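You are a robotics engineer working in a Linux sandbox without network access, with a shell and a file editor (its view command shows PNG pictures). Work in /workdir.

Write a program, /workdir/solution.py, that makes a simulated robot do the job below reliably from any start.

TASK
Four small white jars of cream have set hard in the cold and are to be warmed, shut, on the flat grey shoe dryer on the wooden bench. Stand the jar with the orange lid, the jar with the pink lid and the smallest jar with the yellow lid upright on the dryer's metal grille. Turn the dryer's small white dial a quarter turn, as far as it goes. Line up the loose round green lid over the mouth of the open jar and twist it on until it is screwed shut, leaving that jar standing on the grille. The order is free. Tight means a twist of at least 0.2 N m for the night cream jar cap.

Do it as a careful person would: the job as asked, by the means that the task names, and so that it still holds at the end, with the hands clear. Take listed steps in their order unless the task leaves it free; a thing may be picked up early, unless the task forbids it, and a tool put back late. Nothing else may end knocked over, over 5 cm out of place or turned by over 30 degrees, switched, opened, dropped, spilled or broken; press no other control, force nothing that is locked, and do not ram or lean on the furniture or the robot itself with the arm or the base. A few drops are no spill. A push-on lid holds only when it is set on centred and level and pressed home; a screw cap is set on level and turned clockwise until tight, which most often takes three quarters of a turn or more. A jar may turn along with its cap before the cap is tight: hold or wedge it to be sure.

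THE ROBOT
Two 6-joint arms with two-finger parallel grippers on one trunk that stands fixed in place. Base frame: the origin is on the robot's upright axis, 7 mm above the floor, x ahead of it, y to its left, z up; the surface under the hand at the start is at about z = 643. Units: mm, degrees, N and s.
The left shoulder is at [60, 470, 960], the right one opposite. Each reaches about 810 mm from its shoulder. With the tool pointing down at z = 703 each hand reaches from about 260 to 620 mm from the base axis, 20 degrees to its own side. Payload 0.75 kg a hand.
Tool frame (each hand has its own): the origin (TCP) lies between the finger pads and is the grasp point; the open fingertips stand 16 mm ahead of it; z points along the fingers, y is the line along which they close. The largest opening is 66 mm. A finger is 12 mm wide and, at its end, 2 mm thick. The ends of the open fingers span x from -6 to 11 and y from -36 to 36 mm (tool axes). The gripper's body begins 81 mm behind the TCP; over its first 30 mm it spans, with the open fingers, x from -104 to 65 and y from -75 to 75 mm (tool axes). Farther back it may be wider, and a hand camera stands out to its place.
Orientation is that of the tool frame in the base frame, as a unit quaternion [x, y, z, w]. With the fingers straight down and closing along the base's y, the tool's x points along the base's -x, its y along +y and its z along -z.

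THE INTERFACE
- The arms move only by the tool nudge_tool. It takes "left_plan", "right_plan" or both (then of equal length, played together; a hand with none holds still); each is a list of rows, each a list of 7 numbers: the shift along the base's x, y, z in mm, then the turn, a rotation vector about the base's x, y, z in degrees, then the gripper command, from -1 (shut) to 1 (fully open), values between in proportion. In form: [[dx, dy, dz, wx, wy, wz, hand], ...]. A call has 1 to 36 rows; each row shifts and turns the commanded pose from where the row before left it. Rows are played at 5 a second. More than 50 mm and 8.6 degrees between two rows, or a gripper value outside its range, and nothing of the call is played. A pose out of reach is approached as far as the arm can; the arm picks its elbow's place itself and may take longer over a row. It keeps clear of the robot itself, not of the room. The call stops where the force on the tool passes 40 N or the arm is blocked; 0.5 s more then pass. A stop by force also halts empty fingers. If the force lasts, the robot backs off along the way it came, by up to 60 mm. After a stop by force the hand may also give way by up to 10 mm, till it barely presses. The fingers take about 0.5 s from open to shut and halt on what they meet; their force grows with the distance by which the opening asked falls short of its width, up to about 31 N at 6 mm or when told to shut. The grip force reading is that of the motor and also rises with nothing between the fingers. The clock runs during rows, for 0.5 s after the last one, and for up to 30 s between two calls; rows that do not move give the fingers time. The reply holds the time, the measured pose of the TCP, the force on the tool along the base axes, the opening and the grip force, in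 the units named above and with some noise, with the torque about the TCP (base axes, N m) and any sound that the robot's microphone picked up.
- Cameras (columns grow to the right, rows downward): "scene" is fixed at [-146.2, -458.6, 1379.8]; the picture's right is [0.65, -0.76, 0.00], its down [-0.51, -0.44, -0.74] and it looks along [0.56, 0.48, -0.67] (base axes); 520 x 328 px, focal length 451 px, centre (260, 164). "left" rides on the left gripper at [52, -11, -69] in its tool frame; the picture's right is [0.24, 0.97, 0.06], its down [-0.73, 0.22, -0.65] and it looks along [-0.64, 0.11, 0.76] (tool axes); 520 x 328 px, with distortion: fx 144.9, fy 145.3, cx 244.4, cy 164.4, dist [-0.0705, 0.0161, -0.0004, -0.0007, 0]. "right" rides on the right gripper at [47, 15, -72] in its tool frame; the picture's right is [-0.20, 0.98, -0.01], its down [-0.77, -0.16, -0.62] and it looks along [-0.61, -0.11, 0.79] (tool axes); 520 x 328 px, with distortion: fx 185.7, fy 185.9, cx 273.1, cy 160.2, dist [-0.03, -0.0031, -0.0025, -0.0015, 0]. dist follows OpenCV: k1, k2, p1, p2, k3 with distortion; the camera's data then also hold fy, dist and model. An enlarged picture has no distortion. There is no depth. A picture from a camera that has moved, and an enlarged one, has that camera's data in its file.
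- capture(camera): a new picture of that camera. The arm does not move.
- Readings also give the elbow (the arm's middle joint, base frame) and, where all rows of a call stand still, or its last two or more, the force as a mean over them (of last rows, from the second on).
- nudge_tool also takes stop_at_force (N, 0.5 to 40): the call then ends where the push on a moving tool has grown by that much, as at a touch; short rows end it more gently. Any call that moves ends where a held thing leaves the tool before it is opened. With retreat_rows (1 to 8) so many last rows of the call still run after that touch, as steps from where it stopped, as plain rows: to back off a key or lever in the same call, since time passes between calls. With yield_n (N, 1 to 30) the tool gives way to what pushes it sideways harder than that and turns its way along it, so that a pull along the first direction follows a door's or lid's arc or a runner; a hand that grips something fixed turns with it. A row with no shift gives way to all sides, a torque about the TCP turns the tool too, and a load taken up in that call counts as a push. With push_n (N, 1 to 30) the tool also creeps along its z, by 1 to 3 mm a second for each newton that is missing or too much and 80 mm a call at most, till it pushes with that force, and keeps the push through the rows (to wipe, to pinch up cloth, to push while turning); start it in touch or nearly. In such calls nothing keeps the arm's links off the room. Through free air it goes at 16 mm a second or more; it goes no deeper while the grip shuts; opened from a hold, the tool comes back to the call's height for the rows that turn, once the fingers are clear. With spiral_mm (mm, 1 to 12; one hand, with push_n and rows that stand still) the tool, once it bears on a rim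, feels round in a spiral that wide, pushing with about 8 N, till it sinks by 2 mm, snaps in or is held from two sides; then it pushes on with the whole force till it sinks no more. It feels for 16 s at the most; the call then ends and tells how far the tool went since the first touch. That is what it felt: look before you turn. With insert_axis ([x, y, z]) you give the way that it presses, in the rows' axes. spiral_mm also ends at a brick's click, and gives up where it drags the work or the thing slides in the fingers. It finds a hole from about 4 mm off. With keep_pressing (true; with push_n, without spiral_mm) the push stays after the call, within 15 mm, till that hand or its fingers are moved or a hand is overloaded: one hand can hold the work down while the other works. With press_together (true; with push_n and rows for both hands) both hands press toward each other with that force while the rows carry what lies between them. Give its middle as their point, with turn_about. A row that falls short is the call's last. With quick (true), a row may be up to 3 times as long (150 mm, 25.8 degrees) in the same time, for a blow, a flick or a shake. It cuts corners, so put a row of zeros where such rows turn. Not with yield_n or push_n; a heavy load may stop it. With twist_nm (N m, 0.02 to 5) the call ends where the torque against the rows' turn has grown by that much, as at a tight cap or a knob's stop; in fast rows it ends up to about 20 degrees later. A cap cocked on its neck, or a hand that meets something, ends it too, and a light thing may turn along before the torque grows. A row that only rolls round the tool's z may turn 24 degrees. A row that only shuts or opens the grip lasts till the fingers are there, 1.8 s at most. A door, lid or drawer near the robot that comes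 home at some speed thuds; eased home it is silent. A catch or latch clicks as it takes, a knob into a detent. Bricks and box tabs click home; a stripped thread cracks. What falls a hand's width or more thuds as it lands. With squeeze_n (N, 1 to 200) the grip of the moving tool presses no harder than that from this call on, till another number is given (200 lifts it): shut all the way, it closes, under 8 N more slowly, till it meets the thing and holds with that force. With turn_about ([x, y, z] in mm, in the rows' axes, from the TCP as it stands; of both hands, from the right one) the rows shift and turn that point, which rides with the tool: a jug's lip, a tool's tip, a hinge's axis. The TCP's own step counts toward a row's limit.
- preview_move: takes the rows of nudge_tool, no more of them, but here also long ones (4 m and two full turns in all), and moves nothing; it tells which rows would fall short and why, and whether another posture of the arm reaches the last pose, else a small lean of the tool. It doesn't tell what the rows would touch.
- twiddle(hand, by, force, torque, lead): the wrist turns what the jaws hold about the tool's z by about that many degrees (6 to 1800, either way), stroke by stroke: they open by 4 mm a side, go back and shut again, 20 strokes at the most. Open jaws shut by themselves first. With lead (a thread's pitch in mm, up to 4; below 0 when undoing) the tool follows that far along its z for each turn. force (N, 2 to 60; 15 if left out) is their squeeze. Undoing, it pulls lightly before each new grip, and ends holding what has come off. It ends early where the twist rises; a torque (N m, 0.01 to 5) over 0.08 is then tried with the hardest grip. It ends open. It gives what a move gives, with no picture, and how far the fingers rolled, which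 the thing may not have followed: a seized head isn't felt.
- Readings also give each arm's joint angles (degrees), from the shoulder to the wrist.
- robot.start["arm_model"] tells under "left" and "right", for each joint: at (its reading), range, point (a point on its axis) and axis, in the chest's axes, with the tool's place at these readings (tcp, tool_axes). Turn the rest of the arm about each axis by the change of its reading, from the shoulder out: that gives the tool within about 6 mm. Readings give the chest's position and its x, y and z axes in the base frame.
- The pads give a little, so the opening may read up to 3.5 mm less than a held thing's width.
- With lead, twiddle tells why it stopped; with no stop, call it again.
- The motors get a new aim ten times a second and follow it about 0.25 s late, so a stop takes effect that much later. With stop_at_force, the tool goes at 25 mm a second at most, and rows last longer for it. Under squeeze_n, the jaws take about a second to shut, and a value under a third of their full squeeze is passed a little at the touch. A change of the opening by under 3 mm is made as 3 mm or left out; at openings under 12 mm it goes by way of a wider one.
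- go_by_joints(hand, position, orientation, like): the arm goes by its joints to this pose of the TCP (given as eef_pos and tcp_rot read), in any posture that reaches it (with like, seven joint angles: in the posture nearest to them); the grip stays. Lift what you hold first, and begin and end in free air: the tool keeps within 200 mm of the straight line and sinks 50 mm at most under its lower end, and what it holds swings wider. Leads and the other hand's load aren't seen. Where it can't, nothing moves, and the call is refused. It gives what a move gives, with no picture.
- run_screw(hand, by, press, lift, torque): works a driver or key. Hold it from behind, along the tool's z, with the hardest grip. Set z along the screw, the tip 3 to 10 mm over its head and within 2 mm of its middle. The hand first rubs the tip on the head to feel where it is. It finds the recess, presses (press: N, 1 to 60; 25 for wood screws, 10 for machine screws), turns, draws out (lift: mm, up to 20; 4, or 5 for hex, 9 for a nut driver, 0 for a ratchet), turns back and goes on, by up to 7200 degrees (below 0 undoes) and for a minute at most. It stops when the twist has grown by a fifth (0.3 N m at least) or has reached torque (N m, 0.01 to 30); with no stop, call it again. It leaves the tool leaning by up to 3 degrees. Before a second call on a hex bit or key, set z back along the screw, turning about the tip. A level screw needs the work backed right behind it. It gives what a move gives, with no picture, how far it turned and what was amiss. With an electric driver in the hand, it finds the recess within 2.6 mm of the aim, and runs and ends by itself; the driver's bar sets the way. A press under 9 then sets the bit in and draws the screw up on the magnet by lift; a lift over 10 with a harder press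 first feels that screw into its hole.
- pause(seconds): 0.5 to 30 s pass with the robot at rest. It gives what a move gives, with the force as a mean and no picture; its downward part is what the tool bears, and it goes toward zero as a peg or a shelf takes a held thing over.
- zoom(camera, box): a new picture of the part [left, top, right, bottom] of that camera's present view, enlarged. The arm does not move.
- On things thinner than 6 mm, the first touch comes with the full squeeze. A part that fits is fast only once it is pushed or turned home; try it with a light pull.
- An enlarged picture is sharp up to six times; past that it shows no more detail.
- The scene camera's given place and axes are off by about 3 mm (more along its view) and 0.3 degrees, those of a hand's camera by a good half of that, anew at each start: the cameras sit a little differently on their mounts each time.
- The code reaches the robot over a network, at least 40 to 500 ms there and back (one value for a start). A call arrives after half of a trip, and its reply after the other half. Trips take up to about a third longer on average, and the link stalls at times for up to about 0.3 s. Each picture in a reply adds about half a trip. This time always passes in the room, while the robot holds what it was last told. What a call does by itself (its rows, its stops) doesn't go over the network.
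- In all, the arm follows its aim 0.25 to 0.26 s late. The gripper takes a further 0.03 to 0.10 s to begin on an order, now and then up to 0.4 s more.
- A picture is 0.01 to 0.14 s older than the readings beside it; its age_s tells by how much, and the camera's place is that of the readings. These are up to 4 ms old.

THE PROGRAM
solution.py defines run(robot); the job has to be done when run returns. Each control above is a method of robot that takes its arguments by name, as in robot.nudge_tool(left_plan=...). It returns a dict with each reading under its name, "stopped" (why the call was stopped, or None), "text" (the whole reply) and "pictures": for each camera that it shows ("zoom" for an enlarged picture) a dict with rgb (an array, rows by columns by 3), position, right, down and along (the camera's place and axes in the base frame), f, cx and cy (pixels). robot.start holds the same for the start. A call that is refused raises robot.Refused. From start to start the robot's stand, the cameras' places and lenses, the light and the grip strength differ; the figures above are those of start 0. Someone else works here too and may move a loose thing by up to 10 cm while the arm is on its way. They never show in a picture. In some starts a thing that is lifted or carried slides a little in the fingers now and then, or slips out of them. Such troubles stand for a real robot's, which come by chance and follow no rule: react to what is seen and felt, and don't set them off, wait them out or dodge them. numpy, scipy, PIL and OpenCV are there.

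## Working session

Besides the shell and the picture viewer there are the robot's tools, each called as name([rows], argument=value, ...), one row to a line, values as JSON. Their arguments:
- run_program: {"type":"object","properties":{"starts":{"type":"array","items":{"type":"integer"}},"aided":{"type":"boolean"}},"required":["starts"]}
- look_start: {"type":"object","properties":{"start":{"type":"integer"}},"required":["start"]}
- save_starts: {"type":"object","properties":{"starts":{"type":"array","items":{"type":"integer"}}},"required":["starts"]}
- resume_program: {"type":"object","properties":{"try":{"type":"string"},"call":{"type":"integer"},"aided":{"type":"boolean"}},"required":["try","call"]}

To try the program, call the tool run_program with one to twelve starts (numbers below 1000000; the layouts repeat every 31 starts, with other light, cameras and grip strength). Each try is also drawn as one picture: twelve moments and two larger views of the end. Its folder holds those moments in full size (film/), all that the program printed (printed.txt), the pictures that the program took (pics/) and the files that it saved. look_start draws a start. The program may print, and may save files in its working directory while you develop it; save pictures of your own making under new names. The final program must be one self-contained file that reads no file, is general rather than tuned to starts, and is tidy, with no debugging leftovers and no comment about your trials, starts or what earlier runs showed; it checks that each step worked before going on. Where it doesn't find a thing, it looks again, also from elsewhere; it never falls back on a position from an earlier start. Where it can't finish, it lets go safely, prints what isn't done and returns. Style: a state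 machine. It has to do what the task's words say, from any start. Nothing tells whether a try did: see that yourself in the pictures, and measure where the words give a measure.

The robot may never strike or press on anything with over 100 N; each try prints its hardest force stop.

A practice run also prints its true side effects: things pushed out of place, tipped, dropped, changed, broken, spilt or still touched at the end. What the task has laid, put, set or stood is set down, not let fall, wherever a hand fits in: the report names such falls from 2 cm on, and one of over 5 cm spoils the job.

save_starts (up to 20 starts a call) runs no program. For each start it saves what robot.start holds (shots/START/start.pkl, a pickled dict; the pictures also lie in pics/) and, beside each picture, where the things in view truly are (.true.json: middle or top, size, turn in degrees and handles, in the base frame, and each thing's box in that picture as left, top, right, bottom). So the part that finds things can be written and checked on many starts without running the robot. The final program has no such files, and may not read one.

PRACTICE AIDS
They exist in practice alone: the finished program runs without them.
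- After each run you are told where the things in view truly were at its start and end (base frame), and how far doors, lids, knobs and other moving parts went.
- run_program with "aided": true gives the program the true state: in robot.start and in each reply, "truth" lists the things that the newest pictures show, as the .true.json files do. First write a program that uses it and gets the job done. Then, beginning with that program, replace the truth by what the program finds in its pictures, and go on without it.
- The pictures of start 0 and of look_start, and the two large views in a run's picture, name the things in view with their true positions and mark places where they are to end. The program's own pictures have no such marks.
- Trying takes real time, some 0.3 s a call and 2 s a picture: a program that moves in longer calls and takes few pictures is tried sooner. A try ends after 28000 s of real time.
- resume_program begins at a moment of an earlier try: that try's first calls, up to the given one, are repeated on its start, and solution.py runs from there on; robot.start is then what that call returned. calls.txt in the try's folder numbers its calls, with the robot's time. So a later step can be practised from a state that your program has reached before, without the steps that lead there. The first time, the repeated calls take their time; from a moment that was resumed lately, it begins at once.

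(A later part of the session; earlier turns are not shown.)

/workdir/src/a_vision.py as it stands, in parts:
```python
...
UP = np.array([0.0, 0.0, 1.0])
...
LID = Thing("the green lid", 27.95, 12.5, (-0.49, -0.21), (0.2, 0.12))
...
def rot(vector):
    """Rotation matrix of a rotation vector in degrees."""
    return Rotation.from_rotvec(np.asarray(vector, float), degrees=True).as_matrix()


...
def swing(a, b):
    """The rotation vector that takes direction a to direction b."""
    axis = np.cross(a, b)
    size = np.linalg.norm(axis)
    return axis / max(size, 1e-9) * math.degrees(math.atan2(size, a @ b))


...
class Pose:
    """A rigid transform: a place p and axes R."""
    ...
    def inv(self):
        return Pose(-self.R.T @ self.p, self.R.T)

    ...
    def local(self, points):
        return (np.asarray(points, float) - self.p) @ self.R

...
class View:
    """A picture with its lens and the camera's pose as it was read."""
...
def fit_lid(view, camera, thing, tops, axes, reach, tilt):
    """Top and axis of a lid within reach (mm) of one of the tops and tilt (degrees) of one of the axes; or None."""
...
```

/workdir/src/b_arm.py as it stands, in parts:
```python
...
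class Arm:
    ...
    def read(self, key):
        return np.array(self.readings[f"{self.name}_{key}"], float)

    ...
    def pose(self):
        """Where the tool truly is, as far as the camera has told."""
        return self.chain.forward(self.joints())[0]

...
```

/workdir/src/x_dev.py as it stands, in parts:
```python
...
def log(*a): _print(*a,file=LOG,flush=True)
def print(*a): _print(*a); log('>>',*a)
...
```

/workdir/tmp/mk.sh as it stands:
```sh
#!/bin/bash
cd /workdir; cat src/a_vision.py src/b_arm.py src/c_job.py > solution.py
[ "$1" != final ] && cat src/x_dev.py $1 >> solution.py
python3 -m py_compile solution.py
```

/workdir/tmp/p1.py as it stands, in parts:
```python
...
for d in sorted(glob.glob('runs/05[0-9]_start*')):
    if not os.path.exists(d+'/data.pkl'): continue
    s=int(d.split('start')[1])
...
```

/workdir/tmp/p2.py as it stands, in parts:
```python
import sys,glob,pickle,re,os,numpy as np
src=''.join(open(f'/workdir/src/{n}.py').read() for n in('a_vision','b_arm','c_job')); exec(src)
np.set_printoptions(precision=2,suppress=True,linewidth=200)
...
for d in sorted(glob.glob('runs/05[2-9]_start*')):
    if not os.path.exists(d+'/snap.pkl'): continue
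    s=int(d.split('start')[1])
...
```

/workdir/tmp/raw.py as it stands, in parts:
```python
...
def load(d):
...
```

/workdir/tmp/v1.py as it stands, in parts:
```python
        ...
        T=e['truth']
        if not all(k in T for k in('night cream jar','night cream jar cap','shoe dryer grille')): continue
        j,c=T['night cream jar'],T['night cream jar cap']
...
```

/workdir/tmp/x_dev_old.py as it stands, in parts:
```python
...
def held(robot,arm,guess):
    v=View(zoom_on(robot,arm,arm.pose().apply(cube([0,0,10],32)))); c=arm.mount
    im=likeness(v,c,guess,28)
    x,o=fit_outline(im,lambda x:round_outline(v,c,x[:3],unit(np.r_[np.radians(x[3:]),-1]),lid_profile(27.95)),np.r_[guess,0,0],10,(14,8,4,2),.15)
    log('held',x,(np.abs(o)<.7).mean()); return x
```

View /workdir/tmp/g.png

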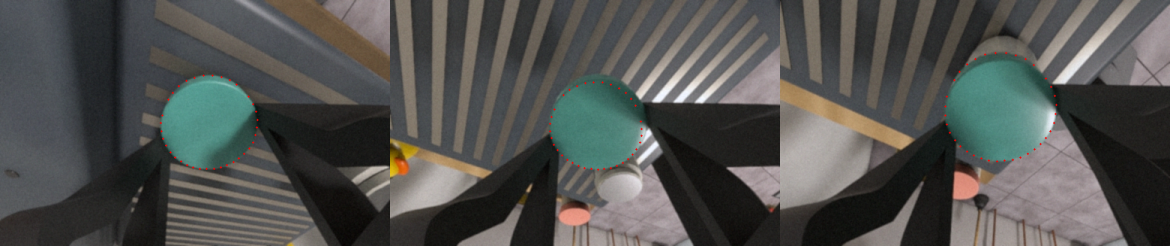

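```bash
cd /workdir; sed -n 420,695p src/a_vision.py
```

```text
        def residuals(step):
            return np.r_[2.0 * soften(np.nan_to_num(misses(x + step)), max(reach / 5, 0.5 / mm)), (x + step) / spread]

        x = x + least_squares(residuals, np.zeros(len(x)), max_nfev=15).x
    return x, np.abs(misses(x)) < max(1.2 / mm, 0.35)


def lattice(*spans):
    """All combinations of the given values, one in each row."""
    return np.stack(np.meshgrid(*spans), -1).reshape(-1, len(spans)).astype(float)


def finger_outline(width):
    """Points on the edges of both fingertips in the tool's frame, their tangents and inner points."""
    points, tangents, inner = [], [], []
    for side in (-1.0, 1.0):
        y = side * width / 2
        for origin, way, first, last in (([3.4, y, 16], [1, 0, 0], -3.8, 3.8),
                                         ([-1.57, y, 16], [-0.136, 0, -1], 2, 20),
                                         ([8.37, y + 2.25 * side, 16], [0.204, 0.424 * side, -1], 1, 12)):
            points += [np.add(origin, t * np.array(way)) for t in np.linspace(first, last, 12)]
            tangents += [way] * 12
            inner += [[3.4, y + 3 * side, 8]] * 12
    return np.array(points), np.array(tangents, float), np.array(inner)


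def fit_mount(view, mount, width):
    """The camera's true pose on the hand, from where it sees the fingertips; None if unsure."""
    points, tangents, inner = finger_outline(width)
    span, skew = np.arange(-8.0, 8.1), np.sign(points[:, 1:2]) * UP

    def shape(x):
        return points + x[:3] + x[3] * skew, tangents, inner + x[:3]

    x, found = fit_shape(view, mount, -view.log.mean(2), 0.12, shape, lattice(span, span, span[::2]), [10, 10, 10, 0.6])
    found = found.reshape(6, -1).mean(1)
    return mount.moved(-x[:3]) if found.mean() > 0.65 and min(found[0], found[3]) > 0.4 else None


def round_outline(eye, top, axis, profile, count=72):
    """Outline, seen from eye, of a round thing whose profile is a list of (radius, depth below its top)."""
    outward = circle(axis, count)
    radius, depth = np.array(profile, float).T
    widest = ((radius - (outward @ (eye - top))[:, None]) / ((eye - top) @ axis + depth)).argmax(1)
    middles = top - np.outer(depth[widest], axis)
    return middles + outward * radius[widest, None], np.cross(axis, outward), middles


def lid_profile(radius):
    return [(radius - 1.2, 0.0), (radius - 0.5, 0.3), (radius - 0.2, 1.0), (radius - 0.2, LID.height)]


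def chroma(view):
    """Colour without brightness: red against green, and both against blue."""
    r, g, b = np.moveaxis(view.log, -1, 0)
    return cv2.GaussianBlur(np.stack([r - g, (r + g) / 2 - b], -1), (0, 0), 0.8)


def colour_cast(view, camera):
    """The chroma of the grille's grey, for a camera placed in the dryer's frame."""
    span = np.arange(-120.0, 121.0, 5.0)
    return np.nanmedian(view.sample(chroma(view), plane_grid(span, span), camera).reshape(-1, 2), 0)


def colour_match(colours, thing):
    """From 0 to 1: how well chromas fit the thing's."""
    along = unit(np.array(thing.colour))
    off = (colours - thing.colour) @ np.array([along, along[::-1] * [1, -1]]).T / thing.spread
    return np.nan_to_num(np.exp(-0.5 * (off ** 2).sum(-1)))


def likeness(colours, own):
    """From 0 to 1: how well each row of chromas fits its own one."""
    distance = np.linalg.norm(colours - own[..., None, :], axis=-1)
    return np.exp(-0.5 * (distance / (0.06 + 0.14 * np.linalg.norm(own, axis=-1, keepdims=True))) ** 2)


def lid_scores(view, camera, colours, thing, tops):
    """How much each place looks like an even disc of the thing's size and colour."""
    around = circle(UP, 20)
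    disc = np.vstack([around * 0.8, around[::2] * 0.45]) * thing.radius
    inside = view.sample(colours, tops[:, None] + disc, camera)
    own = np.median(np.nan_to_num(inside), 1)
    near_side = ((camera.p - tops) @ around.T > 0)[..., None]
    rim = view.sample(colours, tops[:, None] + around * (thing.radius + 5) - near_side * LID.height * UP, camera)
    contrast = np.nan_to_num(likeness(inside, own)).mean(1) - np.nan_to_num(likeness(rim, own), nan=0.5).mean(1)
    return np.sqrt(colour_match(own, thing)) * contrast


def mouth_scores(view, camera, colours, thing, tops):
    """How much each place looks like the smooth grey disc of foil in the open jar's top."""
    image, around, radius = cv2.GaussianBlur(view.log, (0, 0), 0.7), circle(UP, 20), MOUTH[0]

    def ring(size, depth=MOUTH[1]):
        return view.sample(image, tops[:, None] + around * size - UP * depth, camera)

    inside = np.array([ring(radius * share) for share in (0.87, 0.65, 0.43, 0.2)])
    rough = np.maximum(fall(inside[:-1] - inside[1:]), fall(inside - np.roll(inside, 1, 2))[:-1])
    smooth = (np.exp(-0.5 * (rough / 0.09) ** 2) * np.isfinite(inside[0, ..., 0])).mean((0, 2))
    edge = np.tanh(np.maximum(fall(ring(radius + 2.1) - inside[0]), fall(ring(radius + 5.6) - inside[0])) / 0.15)
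    grey = colour_match(view.sample(colours, tops[:, None] + 8.0 * around, camera).mean(1), thing)
    return (smooth * edge.mean(1)) ** 2 * grey


def ray_depths(eye, rays, middles, axes, radius, ends):
    """For each cylinder, how far each ray goes before it meets it; infinite where it doesn't."""
    origins = eye - middles
    along, slope = (origins * axes).sum(1, keepdims=True), axes @ rays.T + 1e-9
    a, b = 1.0 - slope ** 2, origins @ rays.T - along * slope
    root = np.sqrt((b * b - a * ((origins ** 2).sum(1, keepdims=True) - along ** 2 - radius ** 2)).clip(0))
    faces = np.array([(end - along) / slope for end in ends])
    enter, leave = np.maximum((-b - root) / a, faces.min(0)), np.minimum((root - b) / a, faces.max(0))
    return np.where(enter < leave, enter, np.inf)


def fit_lying(view, camera, thing, middle, axis=None):
    """Fit a jar on its side to the patch of colour at middle. Returns how well, its lid's middle and its axis."""
    across = circle(unit(middle - camera.p), 4)[:2]
    points = middle + lattice(*[np.linspace(-1.8, 1.8, 44)] * 2) @ across * thing.radius
    rays = (points - camera.p) / np.linalg.norm(points - camera.p, axis=1, keepdims=True)
    colours, blue = chroma(view), np.nan_to_num(view.sample(view.log, points, camera)[:, 2])
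    own = np.median(view.sample(colours, cube(middle, 2.5), camera), 0)
    patch = likeness(view.sample(colours, points, camera), own) > 0.45
    white = np.tanh(blue - np.median(blue))
    half, best = LID.height / 2, UP * (0.0 if axis is None else heading(axis))
    for step, turns in ((0.25 * thing.radius, np.arange(0.0, 360.0, 20.0)), (2.0, np.arange(0.0, 360.0, 15.0)),
                        (0.7, np.arange(-10.0, 11.0, 2.5))):
        trials = best + lattice(*[np.arange(-3, 4) * step] * 2, turns if axis is None else [0.0])
        middles, axes = middle + trials * [1, 1, 0], rot(trials * UP)[:, :, 0]
        lid = ray_depths(camera.p, rays, middles, axes, thing.radius, (half, -half))
        body = ray_depths(camera.p, rays, middles, axes, thing.radius - 2.0, (-half, half - thing.length))
        shared = ((lid < body) & patch).sum(1) / ((lid < body) | patch).sum(1)
        i = (shared + 0.1 * (body < lid) @ white / (1 + (body < lid).sum(1))).argmax()
        best = trials[i]
    return shared[i], middles[i], axes[i]


def lying_scores(view, camera, colours, thing, tops):
    """How much the likeliest patches of the thing's colour look like the lid of a jar on its side."""
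    own = np.median(np.nan_to_num(view.sample(colours, tops[:, None] + 3.0 * circle(UP, 8), camera)), 1)
    near, far = (likeness(view.sample(colours, tops[:, None] + size * thing.radius * circle(UP, 20), camera), own)
                 for size in (0.45, 1.7))
    blobs = np.sqrt(colour_match(own, thing)) * np.nan_to_num(np.sqrt(near.mean(1)) - 2.0 * far.mean(1))
    scores = np.zeros(len(tops))
    for _ in range(3):
        i = blobs.argmax()
        if blobs[i] > 0.2:
            scores[i] = colour_match(own[i], thing) ** 0.1 * fit_lying(view, camera, thing, tops[i])[0] - 0.35
        blobs[np.linalg.norm(tops - tops[i], axis=1) < 1.5 * thing.radius] = 0.0
    return scores


def place_scores(view, camera, cast, thing, tops):
    """For each of the places, how much it looks like the top of the thing, up to 1."""
    colours = chroma(view) - cast.astype(np.float32)
    rate = mouth_scores if thing is OPEN_JAR else lying_scores if thing.length else lid_scores
    likely = np.argsort(-colour_match(view.sample(colours, tops, camera), thing))[:20000 if thing is OPEN_JAR else 5000]
    scores = np.zeros(len(tops))
    scores[likely] = rate(view, camera, colours, thing, tops[likely])
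    return scores


def flatness(view, camera, thing, tops):
    """From 0.5 to 1: how evenly each place is lit, as a flat lid is and a curved thing of its colour is not."""
    disc = np.vstack([circle(UP, 20) * 0.65, circle(UP, 10) * 0.35]) * thing.radius
    light = np.nan_to_num(view.sample(view.log.mean(2), tops[:, None] + disc, camera))
    spread = np.percentile(np.abs(light - np.median(light, 1, keepdims=True)), 75, axis=1)
    return np.interp(spread, [0.045, 0.09], [1.0, 0.5])


def paleness(view, camera, cast, tops):
    """From 0 to 1: how clearly a pale, colourless body of the open jar's size stands under each place."""
    around, blue = circle(UP, 32), cv2.GaussianBlur(view.log[..., 2], (0, 0), 0.7)
    near_side = ((camera.p - tops) @ around.T > OPEN_JAR.radius)[..., None]

    def ring(image, radius, far_depth, near_depth):
        points = tops[:, None] + around * radius - UP * np.where(near_side, near_depth, far_depth)
        return view.sample(image, points, camera)

    steps = np.nan_to_num(np.tanh((ring(blue, 23.0, 2.0, 51.0) - ring(blue, 31.0, 0.0, 57.0)) / 0.15))
    light = np.median(np.nan_to_num(ring(blue, 24.0, 2.0, 10.0) - np.median(blue)), 1)
    grey = colour_match(ring(chroma(view), 24.0, 2.0, 12.0) - cast, OPEN_JAR).mean(1)
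    return np.interp(steps.mean(1) + light, [0.1, 0.7], [0.4, 1.0]) * (np.abs(steps).mean(1) / 0.8).clip(0, 1) * grey


def fit_lid(view, camera, thing, tops, axes, reach, tilt):
    """Top and axis of a lid within reach (mm) of one of the tops and tilt (degrees) of one of the axes; or None."""
    colours, top, axis = chroma(view), tops[0], axes[0]
    own = np.median(np.nan_to_num(view.sample(colours, top + 0.4 * thing.radius * circle(axis, 16), camera)), 0)
    shades = (colours @ own / (own @ own + 1e-6)).clip(1.0, 2.0)[..., None] * own  # a sheen may pale the top
    image = -np.tanh(np.linalg.norm(colours - shades, axis=-1) / np.clip(0.6 * np.linalg.norm(own), 0.3, 0.5))
    span = np.arange(-reach, reach + 0.1, 1.5)
    shifts = lattice(span, span) @ circle(unit(top - camera.p), 4)[:2]

    def placed(x):
        return top + x[:3], rot(x[3:] @ circle(axis, 4)[:2]) @ axis

    def shape(x):
        return round_outline(camera.p, *placed(x), lid_profile(thing.radius))

    most, best = 0.5, None
    for top, axis in itertools.product(tops, axes):
        x, found = fit_shape(view, camera, image, 0.15, shape, shifts, [10.0] * 3 + [tilt] * 2)
        if found.mean() > most:
            most, best = found.mean(), placed(x)
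        if most > 0.88:
            break
    return best


def is_upturned(view, camera, top):
    """Whether the green lid shows its hollow side: a bright rim round a darker inside."""
    rings = np.array([0.97, 0.94, 0.85, 0.8])[:, None, None] * LID.radius * circle(UP, 36)
    light = view.sample(view.log.mean(2), top + rings, camera)
    return np.nanmedian(light[:2].max(0) - light[2:].mean(0)) > 0.3


def fit_mouth(view, camera, top, least):
    """Top and axis of the open jar, a few mm at most from the guess; None if less of its rim than least shows."""

    def fit(shifts):
        return fit_shape(view, camera, view.log, 0.05, lambda x: round_outline(camera.p, top + x, UP, [MOUTH]),
                         shifts, [5.0, 5.0, 0.7])

    first, away = fit(lattice(*[np.arange(-5.0, 5.1)] * 2, [-2.0, 0.0, 2.0])), unit((top - camera.p) * [1, 1, 0])
    farther = [fit(first[0][None] + way * away) for way in (2.0, 3.5, 5.0, 6.5)]  # the thread's ridge can mislead
    x, found = max(first, *farther, key=lambda result: result[1].mean())
    return (top + x, UP) if found.mean() > least else None


def locate(view, camera, cast, thing, guess, reach, axes):
    """The exact top and axis of a thing within reach of the guess, and near one of the axes; None if there is none."""
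    offsets = lattice(*[np.arange(-reach, reach + 0.1, 2.0)] * 2, [0.0])
    scores = place_scores(view, camera, cast, thing, guess + offsets)
    depths = np.outer([0.0, -5.0, 5.0, -10.0, 10.0], unit(guess - camera.p))
    for i in (scores.argmax(), (scores * (np.linalg.norm(offsets, axis=1) < 7.0)).argmax()):
        if scores[i] < 0.15:
            continue
        if thing is OPEN_JAR:
            fit = fit_mouth(view, camera, guess + offsets[i], np.interp(scores[i], [0.15, 0.4], [0.7, 0.5]))
        else:
            fit = fit_lid(view, camera, thing, guess + offsets[i] + depths, axes, 4.5, 2.0 if len(axes) == 1 else 10.0)
        if fit and abs(fit[0][2] - guess[2]) < 11.0:
            return fit
    return None


def dial_score(view, camera):
    """From 0 to 1: how clearly the white dial shows on the console, for a camera placed in the dryer's frame."""
    light, shifts = view.log[..., 2], lattice(*[[-4.0, 0.0, 4.0]] * 2, [0.0])[:, None]
    around = round_outline(camera.p, DIAL_TOP, UP, [(DIAL.radius + 3.0, 0.0), (DIAL.radius + 5.0, DIAL.height)], 16)[0]
    face = np.median(view.sample(light, DIAL_TOP + 8.0 * circle(UP, 16) + shifts, camera), 1, keepdims=True)
    contrast = np.nan_to_num(np.tanh((face - view.sample(light, around + shifts, camera)) / 0.4))
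    return np.interp(contrast.mean(1).max(), [0.6, 0.95], [0.0, 1.0])


def fit_dial(view, camera, top):
    """The middle of the dial's top and the way that its black bar points; None if they don't show."""
    light, span = view.log.mean(2), np.arange(-18.0, 18.1, 1.2)
    profile = [(DIAL.radius - 1.7, 0.0), (DIAL.radius + 0.1, DIAL.height)]
    x, found = fit_shape(view, camera, light, 0.15, lambda x: round_outline(camera.p, top + x, UP, profile),
                         lattice(span, span, np.arange(-10.0, 11.0, 5.0)), [10.0, 10.0, 4.0])
    grid = plane_grid(*[np.arange(-11.0, 11.1, 0.2)] * 2)
    values = np.where(np.linalg.norm(grid, axis=-1) < 11.0, view.sample(light, top + x + grid, camera), np.nan)
    black, white = np.nanpercentile(values, [3, 50])
    if found.mean() < 0.3 or not white - black > 0.6:
        return None
    blobs = cv2.connectedComponents(np.uint8(values < 0.6 * black + 0.4 * white))[1]
    bar = grid[blobs == np.bincount(blobs[blobs > 0]).argmax()]
    _, spread, ways = np.linalg.svd(bar - bar.mean(0), full_matrices=False)
    if not 150 < len(bar) < 1200 or spread[0] < 2.0 * spread[1]:
        return None
    return top + x, ways[0] * np.sign(ways[0] @ bar.mean(0))
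```

```bash
cd /workdir; python3 - <<'E'
import glob,re,numpy as np
R=[]
for f in sorted(glob.glob('runs/0[456]*_start*/log.txt')):
    st=''
    if int(f[5:8])<47: continue
    for l in open(f):
        if l.startswith('=='): st=l.split()[1]
        if l.startswith('  load') and 'err [' in l and st in('TAKE_LID','SET_LID'):
            v=np.array(re.findall(r'-?\d+\.?\d*',l),float)
            R.append((abs(v[1]-6.25*v[4]/57),np.abs(v[8:]).max(),f[5:17],st,' '.join(l.split())))
R.sort(reverse=True)
print(len(R))
for r in R[:22]: print('%.2f %.1f'%r[:2],*r[2:])
print(np.percentile([r[1] for r in R if r[0]<0.8],[50,90,99,100]))
E
```

```text
217
2.49 4.3 059_start185 SET_LID load [-1.1 -3.2 10.4] [ -0.4 -6.5 -56.6] w 55.4 z 77.2 err [-4.3 -1.7 -4.1]
1.52 3.0 053_start173 SET_LID load [-0.5 -1.9 7. ] [ -3.4 -3.5 -56.8] w 54.7 z 78.2 err [-2.4 -2.5 -3. ]
1.28 3.1 052_start111 SET_LID load [ 0.7 -1.5 8.1] [ -4.1 -2. -56.8] w 54.7 z 81.6 err [-2.1 -3.1 -2.6]
1.19 3.1 050_start142 SET_LID load [ 1.9 -1.6 -0.4] [ -3.9 -3.7 -56.7] w 54.6 z 60.7 err [-3.1 -2.4 -1.6]
1.13 2.2 059_start166 SET_LID load [ 0.1 -1.4 8.4] [ -3.4 -2.5 -56.8] w 54.8 z 60.6 err [-2.2 0.1 -1.6]
1.06 2.0 052_start154 SET_LID load [ 0.8 -1.3 7.3] [ -2.8 -2.2 -56.9] w 55.4 z 60.3 err [-2. -1. -1.]
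0.97 2.7 053_start166 SET_LID load [ 0.6 -1.3 12. ] [ -2.5 -3. -56.9] w 54.6 z 77.1 err [-2.7 -0.6 -1.1]
0.97 2.4 059_start182 SET_LID load [ 0. -1.3 7.2] [ -5.6 -3. -56.6] w 54.6 z 59.9 err [-2. -0.3 -2.4]
0.97 1.9 053_start171 SET_LID load [ 1.8 -1.3 5.3] [ -6.2 -3. -56.6] w 54.9 z 60.8 err [-1.8 -1.9 -0.4]
0.95 4.8 050_start146 SET_LID load [ 0.5 -1.3 9.1] [ -0.2 -3.2 -56.9] w 54.8 z 119.2 err [-4.8 0.4 -1.1]
0.91 1.9 050_start141 SET_LID load [ 0.1 -0.9 7.1] [ 0.1 0.1 -57. ] w 55.0 z 121.0 err [ 0.4 -1.9 -1.2]
0.87 1.7 050_start143 SET_LID load [ 0.5 -1. 3.6] [ -3.5 -1.2 -56.9] w 54.7 z 125.3 err [-1.6 -1.7 -0.9]
0.83 2.2 059_start166 SET_LID load [ 0.8 -1.1 8.3] [ -3.4 -2.5 -56.8] w 54.8 z 82.4 err [-2.2 0.6 -0.8]
0.79 2.0 051_start153 SET_LID load [ 1.1 -1. 6.5] [ -3.3 -1.9 -56.9] w 55.2 z 80.8 err [-2. -1.4 -1.5]
0.79 1.1 059_start182 SET_LID load [ 0.8 -1. 7.3] [ -2.3 -1.9 -56.9] w 54.6 z 82.2 err [-0.8 -0.9 -1.1]
0.76 1.7 059_start180 SET_LID load [ 1. -1.3 8.5] [ -3.7 -4.9 -56.7] w 54.6 z 60.7 err [-1.7 -1.7 -0.5]
0.76 1.8 053_start175 SET_LID load [ 3. -1. 5.6] [ -4.4 -2.2 -56.8] w 54.7 z 60.2 err [-1.8 -0.7 -1.1]
0.76 1.7 052_start154 SET_LID load [ 1.2 -1. 7.4] [ -2.8 -2.2 -56.9] w 55.4 z 81.8 err [-1.5 -1.7 -1.5]
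0.75 2.0 051_start154 SET_LID load [ 1.7 -1. 7.1] [ -2.4 -2.3 -56.9] w 55.4 z 80.9 err [-2. -1.1 -0.4]
0.69 0.3 047_start202 SET_LID load [ 3.5 -0.7 4.5] [ -0.4 -0.1 -57. ] w 54.9 z 59.9 err [ 0. -0.3 -0.3]
0.64 1.9 053_start174 SET_LID load [ 1.9 -0.9 6. ] [ -3.9 -2.4 -56.8] w 54.9 z 61.0 err [-1.9 -0.8 -1.3]
0.62 1.5 053_start171 SET_LID load [ 3.1 -0.8 5.4] [ -2.7 -1.6 -56.9] w 55.1 z 83.1 err [-1.2 -1.5 -0.2]
[ 1.3    2.17  40.694 41.2  ]
```

```bash
cd /workdir; cat > tmp/p3.py <<'E'
import sys,glob,pickle,re,os,numpy as np
src=''.join(open(f'/workdir/src/{n}.py').read() for n in('a_vision','b_arm','c_job'))
src=src.replace('[10.0] * 3 + [tilt] * 2','SP + [tilt] * 2'); exec(src)
np.set_printoptions(precision=2,suppress=True,linewidth=200)
if not os.path.exists('tmp/held.pkl'):
  H=[]
  for d in sorted(glob.glob('runs/0[56]*_start*')):
    if not os.path.exists(d+'/snap.pkl'): continue
    S=pickle.load(open(d+'/snap.pkl','rb'))
    keys=[k for k in S if isinstance(k,tuple) and k[1]=='SET_LID']
    if not keys: continue
    z=pickle.loads(S[keys[0]]); mount=Pose(*z['arms'][z['arm']=='right']['mount'])
    for x in pickle.load(open(d+'/data.pkl','rb')):
        if x['tag']=='held' and x['more'][0]==LID.name and 'shoe dryer grille' in x['truth']:
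            g=x['truth']['shoe dryer grille']; c=x['truth']['night cream jar cap']
            H.append((d[5:],x['pic'],(mount.p,mount.R),z['load'][1],z['load'][2],Pose(g['top'],rot([0,0,g['yaw']])).local(c['centre']),c['tilt']))
  pickle.dump(H,open('tmp/held.pkl','wb'))
H=pickle.load(open('tmp/held.pkl','rb'))
for SP,tilt in (([10.,10.,10.],10.),([10.,.3,10.],10.),([10.,.1,10.],10.),([10.,.05,10.],10.)):
    R=[]
    for d,pic,m,top,axis,true,tt in H:
        v=View(pic); m=Pose(*m); hand=v.pose@m.inv()
        fit=fit_lid(v,m,LID,top+np.outer([0,7,14,21.],UP),[axis],9.0,tilt)
        if not fit: R.append((np.nan,)*6); continue
        e=fit[0]-6.25*fit[1]-hand.local(true)
        if np.abs(e).max()>12: continue
        R.append((*e,np.linalg.norm(e[:2]),abs(np.linalg.norm(swing(hand.R@fit[1],UP))-tt),fit[0][1]))
    R=np.array(R); print(SP,len(R),'none',np.isnan(R[:,0]).sum(),'mean',np.nanmean(R,0),'sd',np.nanstd(R,0),'p95',np.nanpercentile(np.abs(R),95,axis=0),'max',np.nanmax(np.abs(R),0))
E
python3 tmp/p3.py
```

```text
[10.0, 10.0, 10.0] 224 none 1 mean [0.25 0.48 0.83 1.18 2.55 0.11] sd [ 0.93  0.82  0.6   0.67 16.62  1.08] p95 [1.99 1.68 1.93 2.25 3.16 1.12] max [  3.38   3.97   2.73   5.21 177.79   5.93]
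[10.0, 0.3, 10.0] 224 none 5 mean [0.28 0.53 0.9  1.18 1.04 0.05] sd [0.87 0.91 1.   0.74 1.58 0.12] p95 [2.05 1.85 1.98 2.32 2.83 0.25] max [ 3.45  4.3   9.95  4.9  14.98  0.39]
[10.0, 0.1, 10.0] 224 none 5 mean [0.27 0.53 0.88 1.2  1.08 0.07] sd [0.94 0.98 0.99 0.87 1.39 0.13] p95 [1.98 1.86 1.97 2.32 3.14 0.25] max [ 6.27  6.38  9.66  8.94 12.79  0.44]
[10.0, 0.05, 10.0] 224 none 5 mean [0.26 0.53 0.89 1.21 1.09 0.07] sd [0.97 0.98 0.99 0.88 1.4  0.13] p95 [2.12 1.87 1.97 2.32 3.04 0.26] max [ 6.27  6.38  9.66  8.95 12.83  0.44]
```

```bash
cd /workdir; bash tmp/mk.sh
```

```text
(no output)
```

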